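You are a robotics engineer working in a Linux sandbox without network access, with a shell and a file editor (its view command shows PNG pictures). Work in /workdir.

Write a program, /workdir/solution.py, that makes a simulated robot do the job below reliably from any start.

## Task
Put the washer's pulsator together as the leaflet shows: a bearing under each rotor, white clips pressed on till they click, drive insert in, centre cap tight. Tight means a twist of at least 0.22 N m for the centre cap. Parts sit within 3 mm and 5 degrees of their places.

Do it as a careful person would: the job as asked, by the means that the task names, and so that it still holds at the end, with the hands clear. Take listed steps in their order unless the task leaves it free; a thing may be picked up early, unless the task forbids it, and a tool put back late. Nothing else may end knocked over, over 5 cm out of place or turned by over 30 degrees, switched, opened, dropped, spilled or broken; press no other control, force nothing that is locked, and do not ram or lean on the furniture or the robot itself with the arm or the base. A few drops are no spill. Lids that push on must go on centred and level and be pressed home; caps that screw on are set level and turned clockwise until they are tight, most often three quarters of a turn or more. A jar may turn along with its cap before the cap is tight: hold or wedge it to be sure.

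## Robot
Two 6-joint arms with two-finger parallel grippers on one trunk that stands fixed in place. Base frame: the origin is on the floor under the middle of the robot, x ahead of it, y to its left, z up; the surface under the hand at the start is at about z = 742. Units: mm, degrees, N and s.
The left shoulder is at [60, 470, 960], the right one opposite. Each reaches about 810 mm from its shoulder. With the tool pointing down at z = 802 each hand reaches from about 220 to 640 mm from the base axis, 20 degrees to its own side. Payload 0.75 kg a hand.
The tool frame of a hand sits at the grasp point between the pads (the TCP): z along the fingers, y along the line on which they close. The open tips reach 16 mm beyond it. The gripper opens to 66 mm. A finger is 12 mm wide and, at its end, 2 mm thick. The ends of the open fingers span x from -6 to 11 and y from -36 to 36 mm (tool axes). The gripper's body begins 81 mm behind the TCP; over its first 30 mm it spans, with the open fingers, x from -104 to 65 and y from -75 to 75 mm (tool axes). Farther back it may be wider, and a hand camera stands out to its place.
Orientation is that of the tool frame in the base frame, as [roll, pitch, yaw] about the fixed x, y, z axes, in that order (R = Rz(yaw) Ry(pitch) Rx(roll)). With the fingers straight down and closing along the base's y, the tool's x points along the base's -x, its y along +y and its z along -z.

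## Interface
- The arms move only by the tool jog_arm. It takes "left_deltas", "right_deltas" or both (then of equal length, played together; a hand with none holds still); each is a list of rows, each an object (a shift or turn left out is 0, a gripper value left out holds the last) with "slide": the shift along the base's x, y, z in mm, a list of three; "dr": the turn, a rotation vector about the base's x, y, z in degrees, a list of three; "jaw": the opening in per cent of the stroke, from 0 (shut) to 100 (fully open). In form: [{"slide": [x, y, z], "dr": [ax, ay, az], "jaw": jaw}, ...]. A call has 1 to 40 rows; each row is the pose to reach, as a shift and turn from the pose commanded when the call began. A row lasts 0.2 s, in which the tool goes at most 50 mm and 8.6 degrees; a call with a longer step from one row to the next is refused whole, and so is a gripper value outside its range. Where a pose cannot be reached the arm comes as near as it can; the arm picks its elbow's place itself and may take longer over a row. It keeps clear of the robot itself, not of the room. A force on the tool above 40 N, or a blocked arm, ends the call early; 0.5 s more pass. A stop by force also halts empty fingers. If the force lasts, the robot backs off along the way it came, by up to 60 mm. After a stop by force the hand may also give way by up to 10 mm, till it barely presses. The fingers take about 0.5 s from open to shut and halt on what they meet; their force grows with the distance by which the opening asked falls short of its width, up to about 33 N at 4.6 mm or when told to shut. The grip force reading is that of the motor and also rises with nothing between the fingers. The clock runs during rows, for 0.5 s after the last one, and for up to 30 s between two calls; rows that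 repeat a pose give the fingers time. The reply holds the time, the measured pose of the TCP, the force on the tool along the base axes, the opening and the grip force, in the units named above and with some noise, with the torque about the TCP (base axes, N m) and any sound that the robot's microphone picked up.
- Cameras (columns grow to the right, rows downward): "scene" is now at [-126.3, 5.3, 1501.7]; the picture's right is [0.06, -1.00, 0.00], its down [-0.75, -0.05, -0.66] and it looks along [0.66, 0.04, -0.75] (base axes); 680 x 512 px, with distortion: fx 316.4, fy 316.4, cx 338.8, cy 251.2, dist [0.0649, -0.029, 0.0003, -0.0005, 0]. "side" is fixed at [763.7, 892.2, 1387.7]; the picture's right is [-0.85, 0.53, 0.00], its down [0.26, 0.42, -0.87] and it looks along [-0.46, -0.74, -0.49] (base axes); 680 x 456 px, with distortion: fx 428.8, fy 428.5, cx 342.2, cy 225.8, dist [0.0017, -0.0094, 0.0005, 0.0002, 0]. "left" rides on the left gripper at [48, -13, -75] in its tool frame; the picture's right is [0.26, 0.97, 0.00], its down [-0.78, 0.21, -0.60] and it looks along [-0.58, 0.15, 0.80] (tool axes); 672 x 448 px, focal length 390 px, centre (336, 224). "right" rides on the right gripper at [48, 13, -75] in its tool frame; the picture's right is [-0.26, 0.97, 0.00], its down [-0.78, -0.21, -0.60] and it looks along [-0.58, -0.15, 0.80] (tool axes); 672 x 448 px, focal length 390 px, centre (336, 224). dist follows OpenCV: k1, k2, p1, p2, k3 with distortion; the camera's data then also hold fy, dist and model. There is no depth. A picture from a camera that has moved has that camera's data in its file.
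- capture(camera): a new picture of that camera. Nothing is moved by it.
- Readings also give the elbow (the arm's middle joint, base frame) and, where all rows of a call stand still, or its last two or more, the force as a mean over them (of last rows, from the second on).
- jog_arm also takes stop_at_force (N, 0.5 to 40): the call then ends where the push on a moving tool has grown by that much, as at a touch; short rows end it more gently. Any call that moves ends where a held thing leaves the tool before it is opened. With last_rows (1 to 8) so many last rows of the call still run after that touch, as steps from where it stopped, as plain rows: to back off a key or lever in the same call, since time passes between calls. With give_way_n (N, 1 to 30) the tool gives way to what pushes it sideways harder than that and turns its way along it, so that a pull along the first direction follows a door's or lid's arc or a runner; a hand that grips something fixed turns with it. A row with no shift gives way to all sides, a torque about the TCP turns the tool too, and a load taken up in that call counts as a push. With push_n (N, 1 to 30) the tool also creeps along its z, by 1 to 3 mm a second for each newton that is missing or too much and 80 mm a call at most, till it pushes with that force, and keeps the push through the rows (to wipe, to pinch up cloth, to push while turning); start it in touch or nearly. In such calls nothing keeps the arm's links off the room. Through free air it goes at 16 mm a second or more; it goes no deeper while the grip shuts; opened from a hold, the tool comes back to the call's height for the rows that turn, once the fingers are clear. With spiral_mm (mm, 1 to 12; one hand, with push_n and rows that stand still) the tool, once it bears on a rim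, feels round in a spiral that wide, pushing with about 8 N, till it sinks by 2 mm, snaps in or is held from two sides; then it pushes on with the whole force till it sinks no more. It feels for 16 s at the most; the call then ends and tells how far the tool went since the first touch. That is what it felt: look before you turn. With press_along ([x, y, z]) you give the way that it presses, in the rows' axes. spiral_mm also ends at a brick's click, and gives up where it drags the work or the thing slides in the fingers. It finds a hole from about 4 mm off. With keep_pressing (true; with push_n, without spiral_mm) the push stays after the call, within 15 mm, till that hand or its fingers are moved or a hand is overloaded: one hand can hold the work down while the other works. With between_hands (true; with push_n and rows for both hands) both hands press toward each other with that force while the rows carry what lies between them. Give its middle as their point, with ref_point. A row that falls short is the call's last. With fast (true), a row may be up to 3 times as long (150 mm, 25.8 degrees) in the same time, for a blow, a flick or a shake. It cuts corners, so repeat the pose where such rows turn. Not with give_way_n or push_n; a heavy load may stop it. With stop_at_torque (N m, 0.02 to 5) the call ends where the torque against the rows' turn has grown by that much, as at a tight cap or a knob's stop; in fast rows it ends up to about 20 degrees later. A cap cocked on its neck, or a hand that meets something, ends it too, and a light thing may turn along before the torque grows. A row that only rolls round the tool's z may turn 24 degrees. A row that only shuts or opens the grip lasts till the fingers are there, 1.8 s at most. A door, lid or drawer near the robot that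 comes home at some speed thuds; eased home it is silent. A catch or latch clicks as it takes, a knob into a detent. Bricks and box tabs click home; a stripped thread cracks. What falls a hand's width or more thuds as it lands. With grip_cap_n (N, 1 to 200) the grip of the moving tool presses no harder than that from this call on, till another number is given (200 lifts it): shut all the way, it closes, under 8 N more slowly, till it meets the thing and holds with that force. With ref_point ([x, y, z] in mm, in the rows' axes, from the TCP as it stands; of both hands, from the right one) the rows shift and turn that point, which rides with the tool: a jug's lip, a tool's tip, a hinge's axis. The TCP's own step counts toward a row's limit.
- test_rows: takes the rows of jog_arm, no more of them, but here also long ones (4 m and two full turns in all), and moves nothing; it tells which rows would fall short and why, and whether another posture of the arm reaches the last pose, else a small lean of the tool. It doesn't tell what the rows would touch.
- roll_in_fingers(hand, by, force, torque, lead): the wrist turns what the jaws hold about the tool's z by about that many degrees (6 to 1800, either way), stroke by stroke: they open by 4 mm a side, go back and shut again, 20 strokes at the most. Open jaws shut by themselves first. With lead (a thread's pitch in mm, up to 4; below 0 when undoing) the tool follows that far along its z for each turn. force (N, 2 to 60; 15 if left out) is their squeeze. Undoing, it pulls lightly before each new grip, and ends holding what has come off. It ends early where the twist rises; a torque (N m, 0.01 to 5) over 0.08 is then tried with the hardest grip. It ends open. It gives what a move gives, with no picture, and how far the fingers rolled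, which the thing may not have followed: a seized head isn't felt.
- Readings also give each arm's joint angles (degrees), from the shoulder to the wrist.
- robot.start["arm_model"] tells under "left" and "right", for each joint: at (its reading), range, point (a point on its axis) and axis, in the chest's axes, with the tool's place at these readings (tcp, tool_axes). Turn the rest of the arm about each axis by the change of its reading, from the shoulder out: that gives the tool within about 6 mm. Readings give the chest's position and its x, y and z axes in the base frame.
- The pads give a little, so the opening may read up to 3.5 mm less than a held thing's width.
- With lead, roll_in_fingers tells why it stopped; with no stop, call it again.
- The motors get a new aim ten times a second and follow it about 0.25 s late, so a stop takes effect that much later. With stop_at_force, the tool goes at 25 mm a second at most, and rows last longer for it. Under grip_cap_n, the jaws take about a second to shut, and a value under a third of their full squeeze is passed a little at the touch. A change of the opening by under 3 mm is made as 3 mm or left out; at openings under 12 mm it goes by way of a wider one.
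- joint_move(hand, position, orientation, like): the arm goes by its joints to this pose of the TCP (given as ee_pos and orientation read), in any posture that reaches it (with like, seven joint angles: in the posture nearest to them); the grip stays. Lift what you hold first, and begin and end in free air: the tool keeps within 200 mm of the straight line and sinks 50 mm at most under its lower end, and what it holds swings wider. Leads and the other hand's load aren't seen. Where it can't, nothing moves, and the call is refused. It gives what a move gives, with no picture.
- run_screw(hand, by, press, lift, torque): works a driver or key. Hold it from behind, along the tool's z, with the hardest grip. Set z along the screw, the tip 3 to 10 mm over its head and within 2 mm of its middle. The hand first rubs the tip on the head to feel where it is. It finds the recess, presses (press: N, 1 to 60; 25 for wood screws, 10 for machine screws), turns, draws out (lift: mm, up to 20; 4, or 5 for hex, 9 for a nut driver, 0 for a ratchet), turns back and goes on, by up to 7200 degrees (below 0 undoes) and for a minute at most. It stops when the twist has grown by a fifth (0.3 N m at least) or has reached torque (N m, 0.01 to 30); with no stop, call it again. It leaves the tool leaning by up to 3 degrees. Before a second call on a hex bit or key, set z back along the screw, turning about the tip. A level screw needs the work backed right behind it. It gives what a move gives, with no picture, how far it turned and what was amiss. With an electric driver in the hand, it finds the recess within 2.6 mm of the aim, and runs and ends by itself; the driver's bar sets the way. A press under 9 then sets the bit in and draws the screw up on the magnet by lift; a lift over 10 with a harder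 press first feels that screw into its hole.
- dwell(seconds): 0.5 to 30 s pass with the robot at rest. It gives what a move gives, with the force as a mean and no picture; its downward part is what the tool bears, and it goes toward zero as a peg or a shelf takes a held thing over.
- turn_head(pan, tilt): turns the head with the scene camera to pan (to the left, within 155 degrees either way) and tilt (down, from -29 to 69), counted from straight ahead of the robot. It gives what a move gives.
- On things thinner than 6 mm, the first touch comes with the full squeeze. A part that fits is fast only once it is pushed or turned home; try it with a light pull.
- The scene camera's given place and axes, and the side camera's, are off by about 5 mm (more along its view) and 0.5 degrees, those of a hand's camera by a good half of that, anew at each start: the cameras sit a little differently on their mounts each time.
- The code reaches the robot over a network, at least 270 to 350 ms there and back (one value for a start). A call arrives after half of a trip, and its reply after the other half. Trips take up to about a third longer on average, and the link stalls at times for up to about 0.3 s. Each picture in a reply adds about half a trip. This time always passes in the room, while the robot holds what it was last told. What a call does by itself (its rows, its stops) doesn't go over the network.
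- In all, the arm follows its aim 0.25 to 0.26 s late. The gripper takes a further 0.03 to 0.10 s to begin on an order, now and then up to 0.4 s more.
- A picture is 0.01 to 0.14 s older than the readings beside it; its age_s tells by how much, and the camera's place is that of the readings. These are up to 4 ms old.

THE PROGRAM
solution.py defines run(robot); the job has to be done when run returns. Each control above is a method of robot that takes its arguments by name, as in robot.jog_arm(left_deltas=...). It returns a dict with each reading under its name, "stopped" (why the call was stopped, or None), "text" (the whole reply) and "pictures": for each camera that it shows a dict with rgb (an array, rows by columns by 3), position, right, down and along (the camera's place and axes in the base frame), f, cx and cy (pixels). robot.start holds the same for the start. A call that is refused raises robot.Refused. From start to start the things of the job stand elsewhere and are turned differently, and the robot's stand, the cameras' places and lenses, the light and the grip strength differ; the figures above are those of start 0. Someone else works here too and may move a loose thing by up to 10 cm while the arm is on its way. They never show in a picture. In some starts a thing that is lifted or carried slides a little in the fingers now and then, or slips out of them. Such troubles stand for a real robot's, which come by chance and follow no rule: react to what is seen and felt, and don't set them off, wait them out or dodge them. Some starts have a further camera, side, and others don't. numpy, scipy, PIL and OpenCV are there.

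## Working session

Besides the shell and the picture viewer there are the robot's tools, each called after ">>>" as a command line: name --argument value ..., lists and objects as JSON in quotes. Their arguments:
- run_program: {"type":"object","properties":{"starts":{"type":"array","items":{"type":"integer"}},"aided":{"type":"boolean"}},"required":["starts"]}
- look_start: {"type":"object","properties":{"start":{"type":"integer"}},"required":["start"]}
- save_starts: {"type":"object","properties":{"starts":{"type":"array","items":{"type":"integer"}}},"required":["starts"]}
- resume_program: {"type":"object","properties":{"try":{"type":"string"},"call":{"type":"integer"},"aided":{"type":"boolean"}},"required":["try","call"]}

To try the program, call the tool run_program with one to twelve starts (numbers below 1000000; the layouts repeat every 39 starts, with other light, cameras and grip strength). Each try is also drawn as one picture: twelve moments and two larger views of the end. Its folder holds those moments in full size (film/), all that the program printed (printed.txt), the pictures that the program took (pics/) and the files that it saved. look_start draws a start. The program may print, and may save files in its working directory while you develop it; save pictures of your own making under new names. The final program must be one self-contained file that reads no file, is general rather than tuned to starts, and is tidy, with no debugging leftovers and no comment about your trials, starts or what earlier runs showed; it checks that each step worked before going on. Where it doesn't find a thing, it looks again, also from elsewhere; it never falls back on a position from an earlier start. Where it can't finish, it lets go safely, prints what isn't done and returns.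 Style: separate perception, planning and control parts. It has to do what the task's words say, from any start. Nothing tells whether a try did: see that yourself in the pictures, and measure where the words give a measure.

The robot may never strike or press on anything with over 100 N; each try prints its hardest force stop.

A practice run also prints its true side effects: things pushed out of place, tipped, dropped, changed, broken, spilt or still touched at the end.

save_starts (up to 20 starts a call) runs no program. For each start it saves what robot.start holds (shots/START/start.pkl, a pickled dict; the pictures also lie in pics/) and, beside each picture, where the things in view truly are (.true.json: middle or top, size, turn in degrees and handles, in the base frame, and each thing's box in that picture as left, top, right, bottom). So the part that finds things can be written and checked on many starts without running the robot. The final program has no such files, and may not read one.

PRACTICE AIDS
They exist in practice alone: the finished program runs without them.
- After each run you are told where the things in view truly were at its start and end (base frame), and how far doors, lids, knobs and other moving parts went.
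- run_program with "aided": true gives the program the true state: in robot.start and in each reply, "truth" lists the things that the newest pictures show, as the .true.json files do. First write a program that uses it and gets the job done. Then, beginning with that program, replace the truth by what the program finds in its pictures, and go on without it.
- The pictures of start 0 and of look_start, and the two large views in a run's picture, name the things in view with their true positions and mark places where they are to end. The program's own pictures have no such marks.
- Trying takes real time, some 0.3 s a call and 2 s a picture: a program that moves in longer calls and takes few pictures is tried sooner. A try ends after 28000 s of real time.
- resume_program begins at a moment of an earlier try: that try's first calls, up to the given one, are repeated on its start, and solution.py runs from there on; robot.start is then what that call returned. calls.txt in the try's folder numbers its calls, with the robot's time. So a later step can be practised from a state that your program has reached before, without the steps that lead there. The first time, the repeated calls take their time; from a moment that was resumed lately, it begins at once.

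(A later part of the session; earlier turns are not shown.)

View /workdir/tmp/a.png

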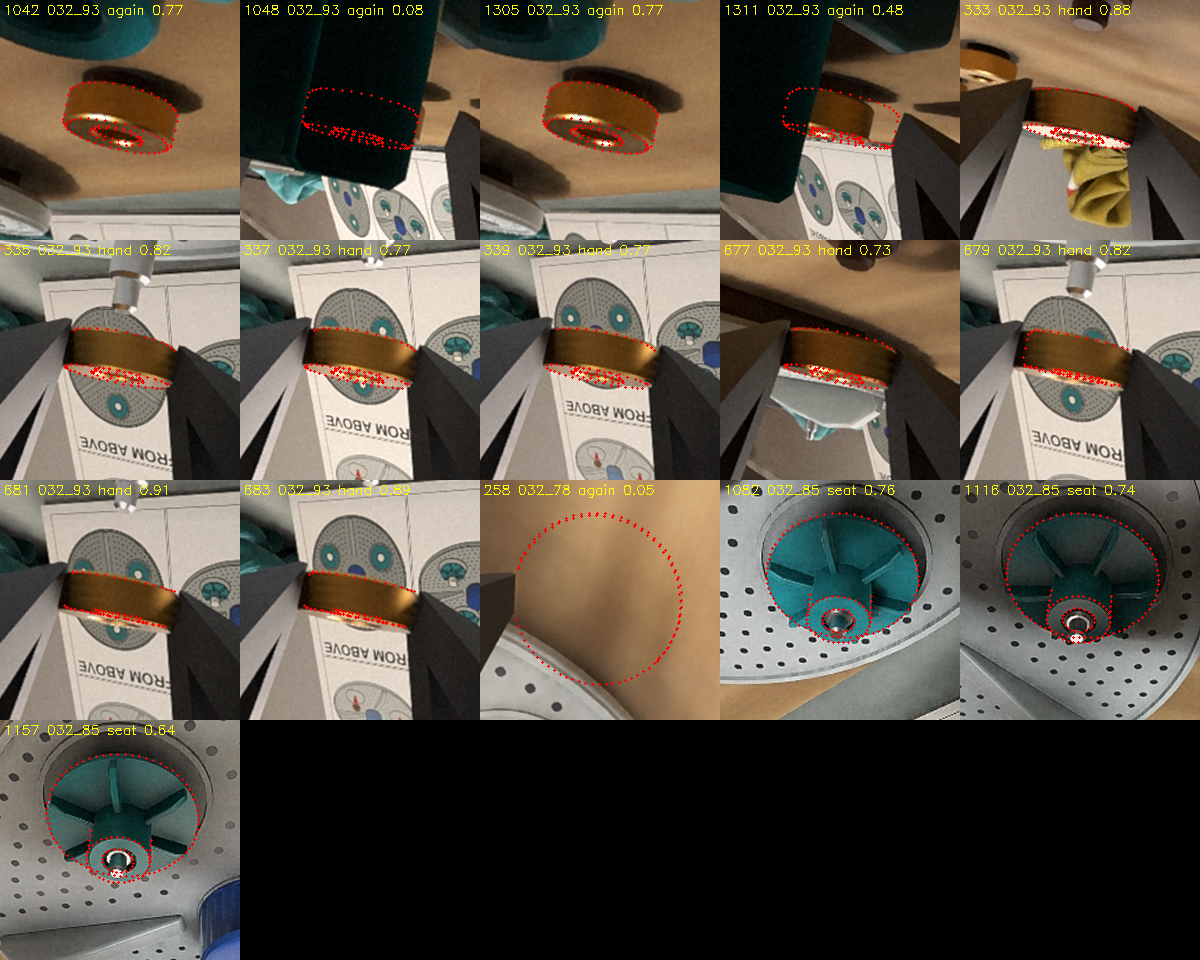

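```bash
cd /workdir && wc -l src/*.py && cat src/80_fit.py
```

```text
  177 src/00_head.py
  188 src/10_camera.py
  124 src/15_outline.py
   61 src/20_calib.py
   76 src/25_parts.py
  133 src/30_find.py
  323 src/40_plan.py
  184 src/60_arm.py
  152 src/70_work.py
  327 src/80_fit.py
 1745 total


@dataclass
class Hold:
    """A part in a hand; its pose is in the tool's frame."""

    arm: Arm
    kind: Kind
    pose: Pose
    gap: float
    engaged: bool = False   # it may be caught on its seat, and must not be lifted

    @property
    def lasts(self):
        return self.arm.opening > min(self.gap, self.kind.grip_width) - 4

    def look(self):
        """Takes a picture, and measures anew how the part sits in the fingers."""
        if not self.lasts:
            raise Trouble(f"the {self.kind.name} slipped out of the fingers")
        view = self.arm.look()
        self.pose = find_in_fingers(self.kind, view, self.pose)
        return view


class Fitter:
    """Takes the parts to their seats and makes them fast."""

    HARDEST_PUSH, HARDEST_READING = 36.0, 34.0
    TWIST_GRIP, TIGHT_TWIST = 25.0, 0.3

    def __init__(self, workplace):
        self.place = workplace
        self.hold = None
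        self.hint = np.zeros(3)     # where a lost part is looked for first

    # ---- Carrying ----

    def bring(self, seat):
        """Leaves a part resting on its seat."""
        self.place.search([seat.kind], self.hint)
        parts = [part for part in self.place.loose if part.kind is seat.kind]
        for _ in range(5):
            transfer = self._choose(parts, self.place.disc @ seat.pose(seat.resting))
            if transfer is None:
                raise Trouble(f"no {seat.kind.name} was found within reach")
            log('==', seat.name, transfer.grip.side, transfer.grip.lean, transfer.cost, transfer.final, G['t'])  #dev
            self.pick(transfer)
            end = transfer.end.pose.spun(transfer.end.spin)
            if transfer.final:
                return self.set_on(seat, self.place.disc.R.T @ end.R)
            parts = [self.set_down(end)]
        raise Trouble(f"the {seat.kind.name} could not be turned the right way up")

    def _choose(self, parts, goal):
        """The best transfer of one of these parts; one that has fallen on the disc goes first."""
        parts = [part for part in parts if ground_level(self.place.disc.inverse() @ part.pose.p) == 0] or parts
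        for regrips in (0, 3):
            best = cheapest(filter(None, (plan_transfer(self.place.room(part), part, goal, regrips) for part in parts)))
            if best and best.cost < REGRIP_COST:
                break
        return best

    def pick(self, transfer):
        part, grip, arm = transfer.part, transfer.grip, self.place.arms[transfer.grip.side]

        def grasp():
            return part.pose.spun(transfer.start.spin) @ grip.tool

        self.hint = part.pose.p
        self.place.travel(arm, stand_off(grasp()), opening=STROKE)
        self.place.loose.remove(part)
        part = find_again(part, arm.look(), 15)
        for attempt in range(4):
            if part is None:
                break
            arm.line(stand_off(grasp(), 14), step=10, opening=grip.width + 14, trim=attempt == 0)
            arm.creep(grasp(), step=3.5)
            part = find_again(part, arm.look(), 4)
            log('grasp miss', part and arm.pose.inverse() @ grasp().p)  #dev
            if part and (np.abs(arm.pose.inverse() @ (grasp() @ FINGERTIPS) - FINGERTIPS) < (2.2, 4.0, 1.7)).all():
                break
            if attempt < 3:
                arm.make_up_for(np.minimum(arm.miss(FINGERTIPS), (9, 9, 3)))
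        if part is None:
            raise Trouble(f"the {grip.kind.name} is no longer where it was")
        arm.set_opening(0, rest=2)
        log('gap', arm.opening)  #dev
        if not -4.5 < arm.opening - grip.width < 2.5:
            raise Trouble(f"the fingers did not close on the {grip.kind.name}")
        held = arm.pose.inverse() @ part.pose.spun(transfer.start.spin)
        self.hold = Hold(arm, part.kind, Pose(held.p * (1, 0, 1), swing(held.R[:, 1], grip.tool.R[1]) @ held.R), arm.opening)
        arm.line(arm.target.shifted(Z * 25), step=6)
        self.hold.look()

    def release(self):
        """Lets go without stirring the part, and draws back."""
        arm, self.hold = self.hold.arm, None
        arm.relax()
        arm.set_opening(arm.opening + 9, rest=3)
        arm.line(arm.target.shifted(unit(Z - arm.target.axis) * 30), step=6)

    def set_down(self, pose):
        """Puts the held part on the board, and returns it as it has come to lie."""
        arm, kind = self.hold.arm, self.hold.kind
        self.place.travel(arm, (pose @ self.hold.pose.inverse()).shifted(Z * 16))
        self.hint = pose.p
        self.hold.look()
        tool = pose @ self.hold.pose.inverse()
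        arm.creep(tool.shifted(Z * 6))
        arm.creep(tool.shifted(Z * -8), step=2.0, give=2.5)
        self.release()
        part = self.place.inspect(pose.p, [kind])
        if part is None:
            raise Trouble(f"the {kind.name} did not stay where it was put")
        self.place.loose.append(part)
        return part

    # ---- Seating ----

    def _sight_disc(self, arm, look):
        """The disc as the hand sees it from where it is, or else from a little higher."""
        for _ in range(3):
            disc = self.place.sight_disc(look())
            if disc is not None:
                return disc
            arm.line(stand_off(arm.target, 25))
        raise DiscLost("the disc is no longer where it was")

    def set_on(self, seat, axes):
        """Centres the held part over its seat, with these axes in the disc's frame, and lowers it till it is in."""
        hold, arm, link = self.hold, self.hold.arm, self.place.link

        def tool_at(level):
            return disc @ Pose(seat.pose(level).p, axes) @ hold.pose.inverse()

        def level_now():
            return (disc.inverse() @ arm.pose @ hold.pose).p[2] - seat.kind.height / 2

        def wants_push(push):
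            if seat.kind is CLIP:
                return not link.snapped and (push < 9 or level_now() < seat.entered)
            return push < 9 and (seat.kind is BEARING or level_now() > seat.resting + 1)

        disc, link.snapped = self.place.disc, False
        self.place.travel(arm, tool_at(max(seat.mouth + 20, 42)))
        self.hint = disc @ seat.place
        for offset in [np.zeros(3)] * 2 + list(circle(1.2, 0, 5)):
            disc = self._sight_disc(arm, hold.look)
            seated = tool_at(seat.resting)
            if stretch(arm.side, seated) > 598 or min(self.place.room().clearance(seated, arm.opening)) < -2:
                raise Trouble(f"the {seat.kind.name} has turned too far in the fingers")
            foot = tool_at(0).inverse() @ (disc @ seat.place)
            arm.come_down(tool_at(seat.mouth + 3).shifted(offset), foot, 0.8)
            hold.engaged = True
            arm.creep(arm.target.shifted(Z * (seat.resting - seat.mouth - 7)), give=3.0)
            log('lowered', level_now(), arm.force, (arm.pose @ foot - disc @ seat.place)[:2])  #dev
            for push in filter(wants_push, (4.0, 8.0, 11.0, 14.0)):
                arm.press(tool_at(level_now()).shifted(offset), -Z * push)
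                log('nudged', push, level_now(), arm.force, (arm.pose @ foot - disc @ seat.place)[:2])  #dev
            if level_now() < seat.entered or link.snapped:
                return self.release()
            arm.look(); log('MISSED', true_on(seat))  #dev
            hold.engaged = False
            arm.relax()
            arm.line(tool_at(seat.mouth + 18), step=5)
        raise Trouble(f"the {seat.name} did not go in")

    def press_home(self, seat, level):
        """Presses a part down from that level with the fingertips, in strokes that each begin well centred.

        A part that sticks is rocked free by strokes to either side of its middle.
        """
        kind, disc, link = seat.kind, self.place.disc, self.place.link

        def top(level):
            return disc @ (seat.place + Z * (level + kind.height))

        def level_now():
            return (disc.inverse() @ (arm.pose @ contact))[2] - kind.height

        def stroke(offset):
            """Pushes ever harder till the part is home (True), or it sticks, or the fingertips stray."""
            arm.come_down(tool.shifted(top(level + 3) + offset), contact, 1.0)
            arm.creep(arm.target.shifted(Z * -3))
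            push = 6.0
            while push <= self.HARDEST_PUSH and norm(arm.force) < self.HARDEST_READING:
                before = level_now()
                arm.press(tool.shifted(top(before) + offset), (0.1 * outward - Z) * push)
                log('press', push, level_now(), arm.force @ rot(Z * heading(outward)), ((arm.pose @ contact - top(0)) @ rot(Z * heading(outward)))[:2])  #dev
                stuck = before - level_now() < 0.7
                if link.snapped if kind is CLIP else stuck and push > 11 and level_now() < seat.home + 1.5:
                    return True
                if norm(arm.pose @ contact - top(level_now()) - offset) > 2.5 and level_now() < level - 2:
                    break
                push += 2 * stuck
            return False

        plan = plan_press(self.place.room(self.place.fitted.get(seat)), kind, top(level), top(seat.home))
        if plan is None:
            raise Trouble(f"no hand can press on the {seat.name}")
        arm, tool = self.place.arms[plan[0]], plan[1]
        contact, across = tool.inverse().p, np.cross(tool.R[:, 1], Z)
        outward = unit((top(0) - SHOULDER[arm.side]) * (1, 1, 0))
        across *= np.copysign(1, across @ outward)
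        self.place.travel(arm, tool.shifted(top(level + 22)), opening=kind.press_opening)
        log('pressing', arm.side, angle_between(tool.axis, -Z), across @ outward)  #dev
        short = vain = 0
        while vain < 5:
            disc = self._sight_disc(arm, arm.look)
            home = stroke(-across * (-1) ** short * min(1.5 * short, 3.5))
            arm.relax()
            gain, level = level - level_now(), min(level, level_now())
            log('STROKE', short, level, gain, home)  #dev
            short, vain = (short + 1) * (gain < 3), (vain + 1) * (gain < 0.8)
            arm.line(arm.target.shifted(Z * 25), step=8, trim=False)
            if home:
                return

    def screw_tight(self, seat, level):
        """Turns the cap clockwise, stroke by stroke, till the twist rises well over that of the earlier strokes."""
        disc = self.place.disc
        plan = plan_strokes(self.place.room(self.place.fitted.get(seat)), disc @ seat.pose(2.0))
        if plan is None:
            raise Trouble("no hand can turn the centre cap")
        grip, spins = plan
        arm = self.place.arms[grip.side]

        def tool_at(spin, level=3.5):
            return disc @ seat.pose(level).spun(spin) @ grip.tool

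        self.place.travel(arm, tool_at(spins[0], 40), opening=STROKE)
        disc = self._sight_disc(arm, arm.look)
        arm.creep(tool_at(spins[0]), step=6)
        steps = np.array_split(spins[1:], len(spins) // 5)
        free_twists = np.full(len(steps), np.inf)
        for _ in range(int(1600 / (spins[0] - spins[-1])) + 1):
            arm.set_opening(0, rest=2, grip_cap_n=self.TWIST_GRIP)
            log('stroke', arm.opening, arm.pose.p - arm.target.p)  #dev
            if abs(arm.opening - CAP.grip_width) > 5:
                raise Trouble("the fingers did not close on the centre cap")
            tight = 0
            for i, step in enumerate(steps):
                arm.follow([tool_at(spin) for spin in step], trim=False, rest=0, push=-Z * 3)
                twist = (arm.torque + np.cross(arm.pose.p - disc.p, arm.force) / 1000)[2]
                log('  twist', twist, arm.force, arm.pose.p - arm.target.p, (arm.planned - arm.q)[5])  #dev
                free_twists[i] = min(free_twists[i], twist, 0.2)
                tight = tight + 1 if twist > free_twists[i] + self.TIGHT_TWIST else 0
                if tight == 2:
                    break
            arm.relax()
            arm.set_opening(STROKE, grip_cap_n=200)
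            if tight == 2:
                return arm.line(arm.target.shifted(Z * 35), step=8)
            arm.follow([tool_at(spin) for spin in np.linspace(spins[-1], spins[0], len(spins) * 2 // 3)])
        raise Trouble("the centre cap did not get tight")

    # ---- The whole step ----

    def recover(self):
        """Empties the hands and lifts them clear."""
        if self.hold:
            self.hint = self.hold.arm.pose.p
            if self.hold.engaged or not self.hold.lasts:
                self.hold = None
        for arm in self.place.arms.values():
            if arm.side not in self.place.parked:
                arm.relax()
                if not self.hold:
                    arm.set_opening(arm.opening + 10, rest=3, grip_cap_n=200)
                arm.line(arm.target.shifted(unit(Z - arm.target.axis) * 30), step=8)
        if self.hold:
            spot = plan_set_down(self.place.room(), self.hold.arm.side, self.hold.kind, self.hold.pose)
            if spot is None:
                raise Trouble(f"there is no room to put the {self.hold.kind.name} down")
            self.set_down(spot)

    def _make_fast(self, seat, level):
        """Screws or presses a part home from that level, if it needs that, and sees that it is home."""
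        def is_home():
            return level is not None and level < seat.home + 1.5 and (seat.kind is not CLIP or self.place.link.snapped)

        if seat.kind is CAP or not is_home():
            (self.screw_tight if seat.kind is CAP else self.press_home)(seat, level)
            level = self.place.examine(seat)
        if not is_home():
            raise Trouble(f"the {seat.name} is not home")

    def fit(self, seat):
        """Gets a part home on its seat; after a trouble it looks how things stand, and goes on from there."""
        trouble, self.place.link.snapped = None, False
        for _ in range(10):
            try:
                if trouble:
                    self.recover()
                if isinstance(trouble, DiscLost):
                    self.place.find_disc()
                level = self.place.examine(seat) if trouble else None
                if level is None:
                    self.bring(seat)
                    level = self.place.examine(seat)
                if level is None:
                    raise Trouble(f"the {seat.name} did not stay on its seat")
                return self._make_fast(seat, level)
            except Trouble as error:
                trouble = error
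                print(f"{seat.name}: {trouble}")
                log('TROUBLE', trouble)  #dev
        raise Trouble(f"the {seat.name} could not be fitted")


def run(robot):
    workplace, todo = Workplace(robot), list(SEATS)
    fitter = Fitter(workplace)
    try:
        workplace.find_disc()
        workplace.search(KINDS, workplace.disc @ (-Y * 300))
        while todo:
            fitter.fit(todo[0])
            todo.pop(0)
    except Trouble as trouble:
        print(f"Stopped: {trouble}. Not done: {', '.join(seat.name for seat in todo)}.")
        with suppress(Trouble):
            fitter.recover()
    finish(workplace, todo)  #dev
    with suppress(Trouble):
        workplace.park()
```

```bash
cd /workdir && cat src/70_work.py
```

```text
class Workplace:
    """What the robot knows of the bench, and the looks by which it learns it."""

    USUAL_HEIGHT = 780.0

    def __init__(self, robot):
        self.link = Link(robot)
        self.calibration = Calibration({side: self.link.read_pose(side).inverse() @ View(robot.start["pictures"][side]).pose
                                        for side in SIDES})
        self.arms = {side: Arm(self.link, side, self.calibration) for side in SIDES}
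        self.parked = set()
        self.loose = []
        self.fitted = {}

    disc = property(lambda self: self.calibration.disc)

    def room(self, without=None):
        if self.disc is None:
            return Room(Pose([1500, 0, self.USUAL_HEIGHT + 70]), [])
        return Room(self.disc, [part for part in self.loose + list(self.fitted.values()) if part is not without])

    def park(self, but=None):
        for side, arm in self.arms.items():
            if arm is not but and side not in self.parked:
                arm.follow(plan_travel(self.room(), side, arm.target, parking_pose(side)))
                self.parked.add(side)

    def travel(self, arm, goal, **options):
        """Takes an arm to a pose, with the other one out of its way."""
        self.park(but=arm)
        self.parked.discard(arm.side)
        arm.follow(plan_travel(self.room(), arm.side, arm.target, goal), rest=3, **options)

    def find_disc(self):
        """Finds the disc from the head, turning it if need be, and calibrates both arms on it."""
        for pan, tilt in ((0, 48), (30, 48), (-30, 48), (0, 62), (0, 35)):
            self.park()
            self.link.call("turn_head", pan=pan, tilt=tilt)
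            rough = spot_disc(self.link.view("scene"), self.USUAL_HEIGHT)
            if rough is not None:
                self.calibration.start_at(rough)
                if all(self._calibrate(arm) for arm in self.arms.values()):
                    self.loose = []
                    self.fitted = {seat: Part(seat.kind, self.disc @ seat.pose(seat.home)) for seat in self.fitted}
                    return
        raise Trouble("the pulsator disc was not found")

    def _calibrate(self, arm):
        views, seen = [], 0
        for tool in calibration_poses(arm.side, self.disc, arm.errors.mount):
            self.travel(arm, tool, opening=STROKE)
            views.append(arm.look())
            camera = camera_over_disc(views[-1], self.disc, 60 if seen < 2 else 30)
            if camera is not None:
                self.calibration.sightings.append((arm.side, arm.q, camera))
                self.calibration.solve()
                seen += 1
        self.calibration.fingertips[arm.side] = find_fingertips(views)
        self.calibration.solve()
        log('calibrated', arm.side, seen, self.disc.p, arm.errors.values)  #dev
        return seen >= 2

    def sight_disc(self, view):
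        """The disc's pose as a hand's view shows it, free of that arm's errors; or None."""
        camera = camera_over_disc(view, self.disc, 15)
        log('sight', *(('none',) if camera is None else rel(view.pose @ camera.inverse(), self.disc)))  #dev
        return None if camera is None else view.pose @ camera.inverse()

    def look_at(self, point, distance, axis=Z, slant=0.0, unlike=()):
        """A view of a point from the hand that can best take it, or None; see plan_view."""
        room, best = self.room(), (np.inf, None, None)
        for side, arm in self.arms.items():
            cost, tool = plan_view(room, side, arm.q, point, distance, axis, slant, unlike)
            best = min(best, (cost + 0.6 * (side in self.parked), tool, arm), key=lambda option: option[0])
        _, tool, arm = best
        if arm is None:
            return None
        self.travel(arm, tool, opening=STROKE)
        return arm.look()

    def missing(self, kind):
        return sum(seat.kind is kind for seat in SEATS) > sum(part.kind is kind for part in self.room().parts)

    def search(self, kinds, hint):
        """Looks over the bench, from a hint outward and twice if need be, till no part of these kinds is missing."""
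        for slant in (0.0, 25.0):
            places = places_to_search(self.disc)
            while len(places) > 12 and any(self.missing(kind) for kind in kinds):
                place = next_place(places, hint)
                view = self.look_at(place, 290, slant=slant)
                log('search', self.disc.inverse() @ place, len(places), view is not None)  #dev
                done = np.linalg.norm(places - place, axis=1) < 50
                if view is not None:
                    done |= (view.shows(places[:, None] + circle(22, 0, 6)).all(1) & self.room().in_sight(view.pose.p, places)
                             & (np.linalg.norm(places - view.pose.p, axis=1) < 450))
                    self._note_new_parts(view)
                places = places[~done]

    def _note_new_parts(self, view):
        def is_new(point):
            return all(norm((point - part.pose.p)[:2]) > part.kind.radius + 4 for part in self.room().parts)

        for point, kinds in find_lumps(view, self.disc):
            if is_new(point) and any(self.missing(kind) for kind in kinds):
                suspect = recognise(view, point, self.disc, kinds)
                if suspect and is_new(suspect.pose.p):
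                    part = self.inspect(suspect.pose.p, kinds)
                    if part and is_new(part.pose.p) and self.missing(part.kind):
                        self.loose.append(part)

    def inspect(self, point, kinds):
        """The part near a point, seen from close by; or None. Unless it plainly stands, two views have to agree."""
        axis, sights, seen = Z, [], []
        while len(sights) < (5 if seen else 2):
            view = self.look_at(point, 150, axis, 27 + 18 * (1 - abs(axis[2])), sights)
            if view is None:
                break
            sights.append(unit(point - view.pose.p))
            part = recognise(view, point, self.disc, kinds)
            log_part('inspect', part, self.disc)  #dev
            if part:
                point, axis = part.pose.p, part.pose.axis
                agreed = any(other.kind is part.kind and norm(other.pose.p - point) < 10
                             and abs(other.pose.axis @ axis) > 0.94 and other.match + part.match > 1.15 for other in seen)
                end_shown = part.kind.two_way or abs(axis @ sights[-1]) > 0.45
                if (agreed and end_shown) or (abs(axis[2]) > 0.999 and part.match > 0.7):
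                    return part
                seen.append(part)
        return None

    def examine(self, seat):
        """Looks whether a seat has its part; returns the part's level, or None."""
        point, sights = (self.disc @ seat.pose((seat.home + seat.mouth) / 2)).p, []
        self.fitted[seat] = Part(seat.kind, self.disc @ seat.pose(seat.mouth))
        disc_seen = False
        while len(sights) < 3:
            view = self.look_at(point, 170, slant=42, unlike=sights)
            if view is None:
                break
            sights.append(unit(point - view.pose.p))
            disc = self.sight_disc(view)
            if disc is not None:
                disc_seen, level = True, find_on_seat(seat, view, disc)
                if level is not None:
                    self.fitted[seat].pose = self.disc @ seat.pose(level)
                    return level
        del self.fitted[seat]
        if not disc_seen:
            raise DiscLost("the disc is no longer where it was")
        return None
```

```bash
cd /workdir && cat src/40_plan.py
```

```text
# ======================================================================================
# Planning
# ======================================================================================

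HAND_CORNERS = np.array([(x, y * mirror, z) for mirror in (1, -1) for x, y, z in (
    (65, 35, -78), (30, 75, -81), (-35, 75, -81), (-104, 35, -103), (-104, 35, -145), (65, 35, -125),
    (35, 75, -125), (-35, 75, -125), (35, 35, -230), (-35, 35, -230))], float)
HAND_FACES = np.unique(ConvexHull(HAND_CORNERS).equations.round(4), axis=0)
TIP_CORNERS = np.array([(x, y, 0.0) for x in (-1, 1) for y in (-1, 1)])
PLATE_FRONT, PLATE_TOP = 182.0, 835.0     # of the plate that carries the arms
TRAVEL_LEVEL = 80.0


def straight_path(start, goal, step):
    shift, turn = start.gap_to(goal)
    count = int(max(shift / step, turn / min(7.0, step)) - 0.01) + 1
    return [start.toward(goal, (i + 1) / count) for i in range(count)]


def stand_off(tool, distance=40.0):
    return tool.shifted(-tool.axis * distance)


def fixed_obstacles():
    """Points of the disc's frame on disc, pegs, ribs, board's edge, and on what stands at the back of the bench."""
    depth, width = BOARD_HALF
    edge = ([(x, y, BOARD_TOP) for x in (-depth, depth) for y in np.arange(-width, width, 5)]
            + [(x, y, BOARD_TOP) for y in (-width, width) for x in np.arange(-depth, depth, 5)])
    leaflet = [(238 + 0.4 * up, y, BENCH_TOP + up) for up in range(0, 281, 28) for y in range(-240, 241, 40)]
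    laundry = [(x, y, BENCH_TOP + 65) for x in (240, 280, 320) for y in range(-600, 601, 40) if abs(y) > 250]
    return np.vstack([circle(DISC_RADIUS, 0.0, 160), circle(21, HUB_TOP, 24), RIBS, edge, leaflet, laundry]
                     + [peg + circle(4, z, 4) for peg in PEGS for z in (15, PEG_SHOULDER, PEG_TOP)]
                     + [pin + circle(4, 12, 4) for pin in BOARD_PINS])


class Room:
    """What a hand has to keep clear of."""

    FIXED = fixed_obstacles()
    ROBOT = np.vstack([[(x, y, PLATE_TOP) for x in (130, PLATE_FRONT) for y in range(-600, 601, 30)]]
                      + [SHOULDER[side] + circle(85, -60.0, 16) for side in SIDES])

    def __init__(self, disc, parts):
        self.disc, self.to_disc, self.parts = disc, disc.inverse(), parts
        self.points = np.vstack([disc @ self.FIXED, self.ROBOT] + [part.pose @ part.kind.hull for part in parts])

    def clearance(self, tool, opening):
        """Free space around the fingers and around the rest of the hand."""
        points = tool.inverse() @ self.points[((self.points - tool.p) ** 2).sum(1) < 250 ** 2]
        near = points[points[:, 2] > -81]
        near[:, 1] = np.abs(near[:, 1])
        fingers = outside_finger(near, 1, opening).max(1).min(initial=50)
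        body = (points @ HAND_FACES[:, :3].T + HAND_FACES[:, 3]).max(1).min(initial=50)
        corners = self.to_disc @ (tool @ HAND_CORNERS)
        tips = self.to_disc @ (tool @ (FINGERTIPS + TIP_CORNERS * (5, opening / 2 + 2, 0)))
        return (min(fingers, 2 * (tips[:, 2] - ground_level(tips)).min()),
                min(body, (corners[:, 2] - ground_level(corners, 8.0)).min()))

    def in_sight(self, eye, points):
        """Which points are hidden from an eye by neither the robot's own plate nor the disc."""
        def passing(height):
            return points + (eye - points) * (height - points[..., 2:]) / (eye - points)[..., 2:]

        past_disc = np.linalg.norm(passing(self.disc.p[2]) - self.disc.p, axis=-1) > DISC_RADIUS + 8
        return (passing(PLATE_TOP)[..., 0] > PLATE_FRONT + 12) & (past_disc | (points[..., 2] > self.disc.p[2] - 3))

    def crowding(self, tool, opening):
        """Cost of a pose for its nearness to things."""
        fingers, body = self.clearance(tool, opening)
        if fingers < 1.5 or body < 6:
            return np.inf
        return max(0, 6 - fingers) ** 2 / 10 + max(0, 20 - body) ** 2 / 150


def strain(side, tool, pressing=False):
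    """Cost of a pose for its nearness to the ends of the arm's reach and of its joints."""
    reach = stretch(side, tool)
    if reach > 590:
        return np.inf
    q = inverse(side, tool)
    spare = np.array([((64 if pressing else 67.5) - q[1]) / 8, (168 - q[2]) / 25, (120 - abs(q[3])) / 50,
                      (q[4] - 16) / 20, (119 - q[4]) / 10, (166 - abs(q[5])) / 5, (590 - reach) / 35])
    return np.inf if spare.min() < 0 else float((np.maximum(1 - spare, 0) ** 2).sum())


@dataclass(frozen=True)
class Grip:
    """A way to hold a part: the fingers lean from its axis, and come from its top or from below."""

    side: str
    kind: Kind
    lean: int
    from_below: bool = False
    on_corners: bool = False

    @property
    def width(self):
        wide = self.on_corners or (self.from_below and not self.kind.six_sided)
        return 2 * self.kind.radius if wide else self.kind.grip_width

    @property
    def cost(self):
        return ((self.lean + 12) / 35) ** 2 + 2 * self.on_corners

    @cached_property
    def tool(self):
        """The tool's pose in the part's frame, with the fingers closing along its y."""
        axes = hand_axes(0, self.lean)
        tool = Pose(Z * self.kind.grip_level - axes @ FINGERTIPS, axes)
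        return UPSIDE_DOWN @ tool if self.from_below else tool


@dataclass
class Stance:
    """A part's pose, and the spin about its axis from which a grip takes it there."""

    cost: float
    pose: Pose = None
    spin: float = 0.0


LEANS = range(-90, 91, 5)
NOWHERE = Stance(np.inf)
REGRIP_COST = 6.0


def cheapest(options, default=None):
    return min(options, key=lambda option: option.cost, default=default)


def stances(room, kind, poses, spare):
    """For each grip that can hold a part at one of these poses, with the fingers that much wider, the best stance."""
    best = {}
    for pose, side, lean, from_below in product(poses, SIDES, LEANS, (False, True)):
        tilt = angle_between(pose.axis, -Z if from_below else Z)
        if abs(tilt - abs(lean)) > 60:
            continue
        grip = Grip(side, kind, lean, from_below)
        for spin in range(0, 360, 30 if kind.six_sided or tilt > 80 else 15):
            tool = pose.spun(spin) @ grip.tool
            cost = strain(side, tool) if tool.axis[2] < -0.5 else np.inf
            if cost < np.inf:
                key = replace(grip, on_corners=kind.six_sided and spin % 60 > 0)
                cost += 12 * tool.R[2, 1] ** 2 + strain(side, tool.shifted(Z * 50)) / 4
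                if cost < best.get(key, NOWHERE).cost:
                    cost += room.crowding(tool, min(STROKE, key.width + spare))
                    if cost < np.inf and tool.axis[2] > -0.9:
                        cost += room.crowding(stand_off(tool), STROKE)
                    best[key] = cheapest([best.get(key, NOWHERE), Stance(cost, pose, spin)])
    return {grip: stance for grip, stance in best.items() if stance.cost < np.inf}


def free_spots(room, kind, tilt):
    """Poses on the board, well away from other things, in which a part can be set down at that tilt."""
    others = [(room.disc.p, DISC_RADIUS - 15)] + [(pin, 12.0) for pin in room.disc @ BOARD_PINS]
    others += [(part.pose.p, part.kind.radius + 5) for part in room.parts]
    front = kind.radius + (30 if tilt else 10) - BOARD_HALF[0]
    spots = [room.disc @ np.array([x, y * mirror, BOARD_TOP + kind.rest_height(tilt)]) for mirror in (1, -1) for x, y in (
        (front, 95), (front, 135), (-70, 168), (front, 280), (-50, 265), (-50, 350), (30, 175), (30, 290))]
    return [Pose(spot, rot(Z * yaw) @ rot(Y * tilt)) for spot in spots for yaw in range(0, 360, 30 if tilt else 360)
            if all(norm((spot - middle)[:2]) > kind.radius + radius + 20 for middle, radius in others)]


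@dataclass
class Transfer:
    """One pick and place; cost counts those that have to follow it as well."""

    cost: float
    part: Part
    grip: Grip
    start: Stance
    end: Stance
    final: bool


def plan_transfer(room, part, goal, regrips):
    """The first transfer of the best way to a goal with up to that many regrips, by either arm; or None.

    Between two transfers the part rests on the board: upright, or on its side if it has to be turned over.
    """
    kind = part.kind
    finals = stances(room, kind, [goal, goal @ UPSIDE_DOWN] if kind.two_way else [goal], 9)
    ends = dict(finals)
    if regrips:
        spots = free_spots(room, kind, 0)
        if part.pose.axis[2] < 0.5:
            spots += free_spots(room, kind, 90)
        rests = [stances(room, kind, [spot], 14) for spot in spots]
        for _ in range(regrips):
            onward = [min((stance.cost + grip.cost + ends.get(grip, NOWHERE).cost for grip, stance in rest.items()),
                          default=np.inf) for rest in rests]
            for rest, more in zip(rests, onward):
                for grip, stance in rest.items():
                    ends[grip] = cheapest([ends.get(grip, NOWHERE), replace(stance, cost=stance.cost + REGRIP_COST + more)])
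    best = cheapest(Transfer(start.cost + grip.cost + ends[grip].cost, part, grip, start, ends[grip],
                             ends[grip] is finals.get(grip))
                    for grip, start in stances(room, kind, [part.pose], 12).items() if grip in ends)
    return best if best and best.cost < np.inf else None


def plan_set_down(room, side, kind, held):
    """A pose on the board, as level as may be, for a part that is held in any way; or None."""
    best = NOWHERE
    for spot, facing, lean in product(free_spots(room, kind, 0), range(0, 360, 45), range(-55, 56, 5)):
        axes = hand_axes(facing, lean) @ held.R
        tilt = angle_between(axes[:, 2], Z)
        pose = Pose(spot.p + Z * (kind.rest_height(tilt) - kind.height / 2), axes)
        cost = abs(wrap(tilt, 90)) / 5 + tilt / 90 + strain(side, pose @ held.inverse())
        if cost < best.cost:
            cost += room.crowding(pose @ held.inverse(), min(STROKE, 2 * kind.radius + 12))
            best = cheapest([best, Stance(cost, pose)])
    return best.pose


def plan_press(room, kind, top, bottom):
    """The arm, and its tool's pose relative to the point it bears on, to press a part's top down between two points."""
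    best = (np.inf, None)
    for side, facing, lean in product(SIDES, range(0, 360, 15), range(-48, 49, 8)):
        axes = hand_axes(facing, lean)
        tool = Pose(-axes @ (FINGERTIPS + X * 4.2 * np.sign(lean)), axes)
        cost = (lean / 25) ** 2 + (lean > 0) / 2 + sum(strain(side, tool.shifted(end), True) for end in (top, bottom))
        if cost < best[0]:
            cost += strain(side, tool.shifted(top + Z * 40)) / 4 + room.crowding(tool.shifted(bottom), kind.press_opening + 8)
            best = min(best, (cost, (side, tool)), key=lambda option: option[0])
    return best[1]


def plan_strokes(room, cap):
    """The grip, and the spins from first to last, of the longest clockwise stroke on the cap; or None."""
    best = (0.0, None)
    for side, lean in product(SIDES, range(-45, 50, 5)):
        grip, stroke, last_roll = Grip(side, CAP, lean), [], 0.0
        for spin in range(720, 0, -5):
            tool = cap.spun(spin) @ grip.tool
            cost = strain(side, tool) + strain(side, tool.shifted(Z * 40)) / 4
            roll = inverse(side, tool)[5]
            free = cost < 1.2 and abs(roll - last_roll) < 30 and cost + room.crowding(tool, STROKE) < 2.5
            stroke, last_roll = stroke[-36:] + [spin] if free else [], roll
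            merit = min(len(stroke), 25) + len(stroke) / 3 - abs(lean + 5) / 6
            if len(stroke) > 4 and merit > best[0]:
                best = (merit, (grip, stroke))
    return best[1]


def plan_view(room, side, near, point, distance, axis, slant, unlike):
    """The cost and the pose of the tool to see a point along a line that is slanted from an axis.

    near is a set of joint angles to stay close to, unlike a list of lines of sight to stay away from.
    """
    mirror = 1 if side == "right" else -1
    eye, along = np.array([48, 13 * mirror, -75]), unit([-0.48, -0.14 * mirror, 0.86])
    best = (np.inf, None)
    for facing, lean, farther in product(range(0, 360, 15), range(-75, 41, 10), (0, 60, 140)):
        axes = hand_axes(facing, lean)
        tool, sight = Pose(point - axes @ (eye + along * (distance + farther)), axes), axes @ along
        cost = (((abs(wrap(angle_between(sight, axis), 180)) - slant) / 15) ** 2 + farther / 40
                + (max(0, angle_between(sight, -Z) - 45) / 8) ** 2 + 6 * any(sight @ other > 0.9 for other in unlike))
        if cost < best[0] and (tool @ FINGERTIPS)[2] > max(room.disc.p[2] + 20, point[2] + 30):
            cost += strain(side, tool) / 2 + 20 * (not room.in_sight(tool @ eye, point))
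            if cost < best[0]:
                cost += norm(inverse(side, tool) - near) / 250
                if cost < best[0] and min(room.clearance(tool, STROKE)) > 20:
                    best = (cost, tool)
    return best


def places_to_search(disc):
    """A grid of points just over bench, board and disc."""
    grid = np.array(list(product(range(-220, 231, 30), range(-570, 571, 30), [0.0])))
    places = disc @ (grid + np.outer(ground_level(grid) + 8, Z))
    return places[places[:, 0] > PLATE_FRONT]


def next_place(places, hint):
    """The place that has the most others around it, with a leaning toward a hint."""
    company = cKDTree(places).query_ball_point(places, 110, return_length=True)
    return places[np.argmax(np.log(company) - np.linalg.norm(places - hint, axis=1) / 150)]


def calibration_poses(side, disc, mount):
    """Tool poses, as unlike as may be, from which the hand's camera sees the disc."""
    outward = heading(disc.p - SHOULDER[side])
    for facing, lean, distance in ((-150, -15, 330), (-150, -30, 220), (-70, 0, 230), (0, 15, 260), (70, 0, 230),
                                   (150, -60, 420), (150, -30, 200)):
        axes = hand_axes(outward + facing, lean)
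        tool = Pose(disc.p - axes @ (mount @ (Z * distance)), axes)
        tool = tool.shifted(Z * max(0, disc.p[2] + 90 - tool.p[2]))
        while stretch(side, tool) > 580:
            tool = tool.shifted(rot(Z * outward) @ X * -5)
        yield tool


def parking_pose(side):
    return Pose(SHOULDER[side] * (1, 1.12, 1) + (190, 0, 10), hand_axes(0, 0))


def plan_travel(room, side, start, goal):
    """Poses, one a row, that lead up from the start, across by the joints and down to the goal."""
    def raised(pose, more=0.0):
        pose = pose.shifted(Z * max(0, room.disc.p[2] + TRAVEL_LEVEL + more - (pose @ FINGERTIPS)[2]))
        wrist = pose.p - pose.axis * HAND - SHOULDER[side]
        return pose.shifted(-unit(wrist) * max(0, norm(wrist) - 594))

    high_start, high_goal = raised(start), raised(goal)
    first, last = inverse(side, high_start), inverse(side, high_goal)
    best = (-np.inf, None)
    for tuck in (0, 50, 100, 160):
        across = [high_start]
        for share in np.linspace(0, 1, int(np.abs(last - first).sum()) + 2):
            pose = forward(side, first + share * (last - first))
            bulge = tuck * np.sin(np.pi * share)
            pose = raised(pose.shifted(-rot(Z * heading(pose.p - SHOULDER[side]))[:, 0] * bulge), bulge / 2)
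            shift, turn = across[-1].gap_to(pose)
            if shift > 28 or turn > 6.8:
                across.append(pose)
        free = min((min(room.clearance(pose, STROKE)) for pose in across[1:]), default=50)
        if free > best[0] + 2:
            best = (free, across[1:])
        if free > 28:
            break
    return straight_path(start, high_start, 20) + best[1] + [high_goal] * 2 + straight_path(high_goal, goal, 15)
```

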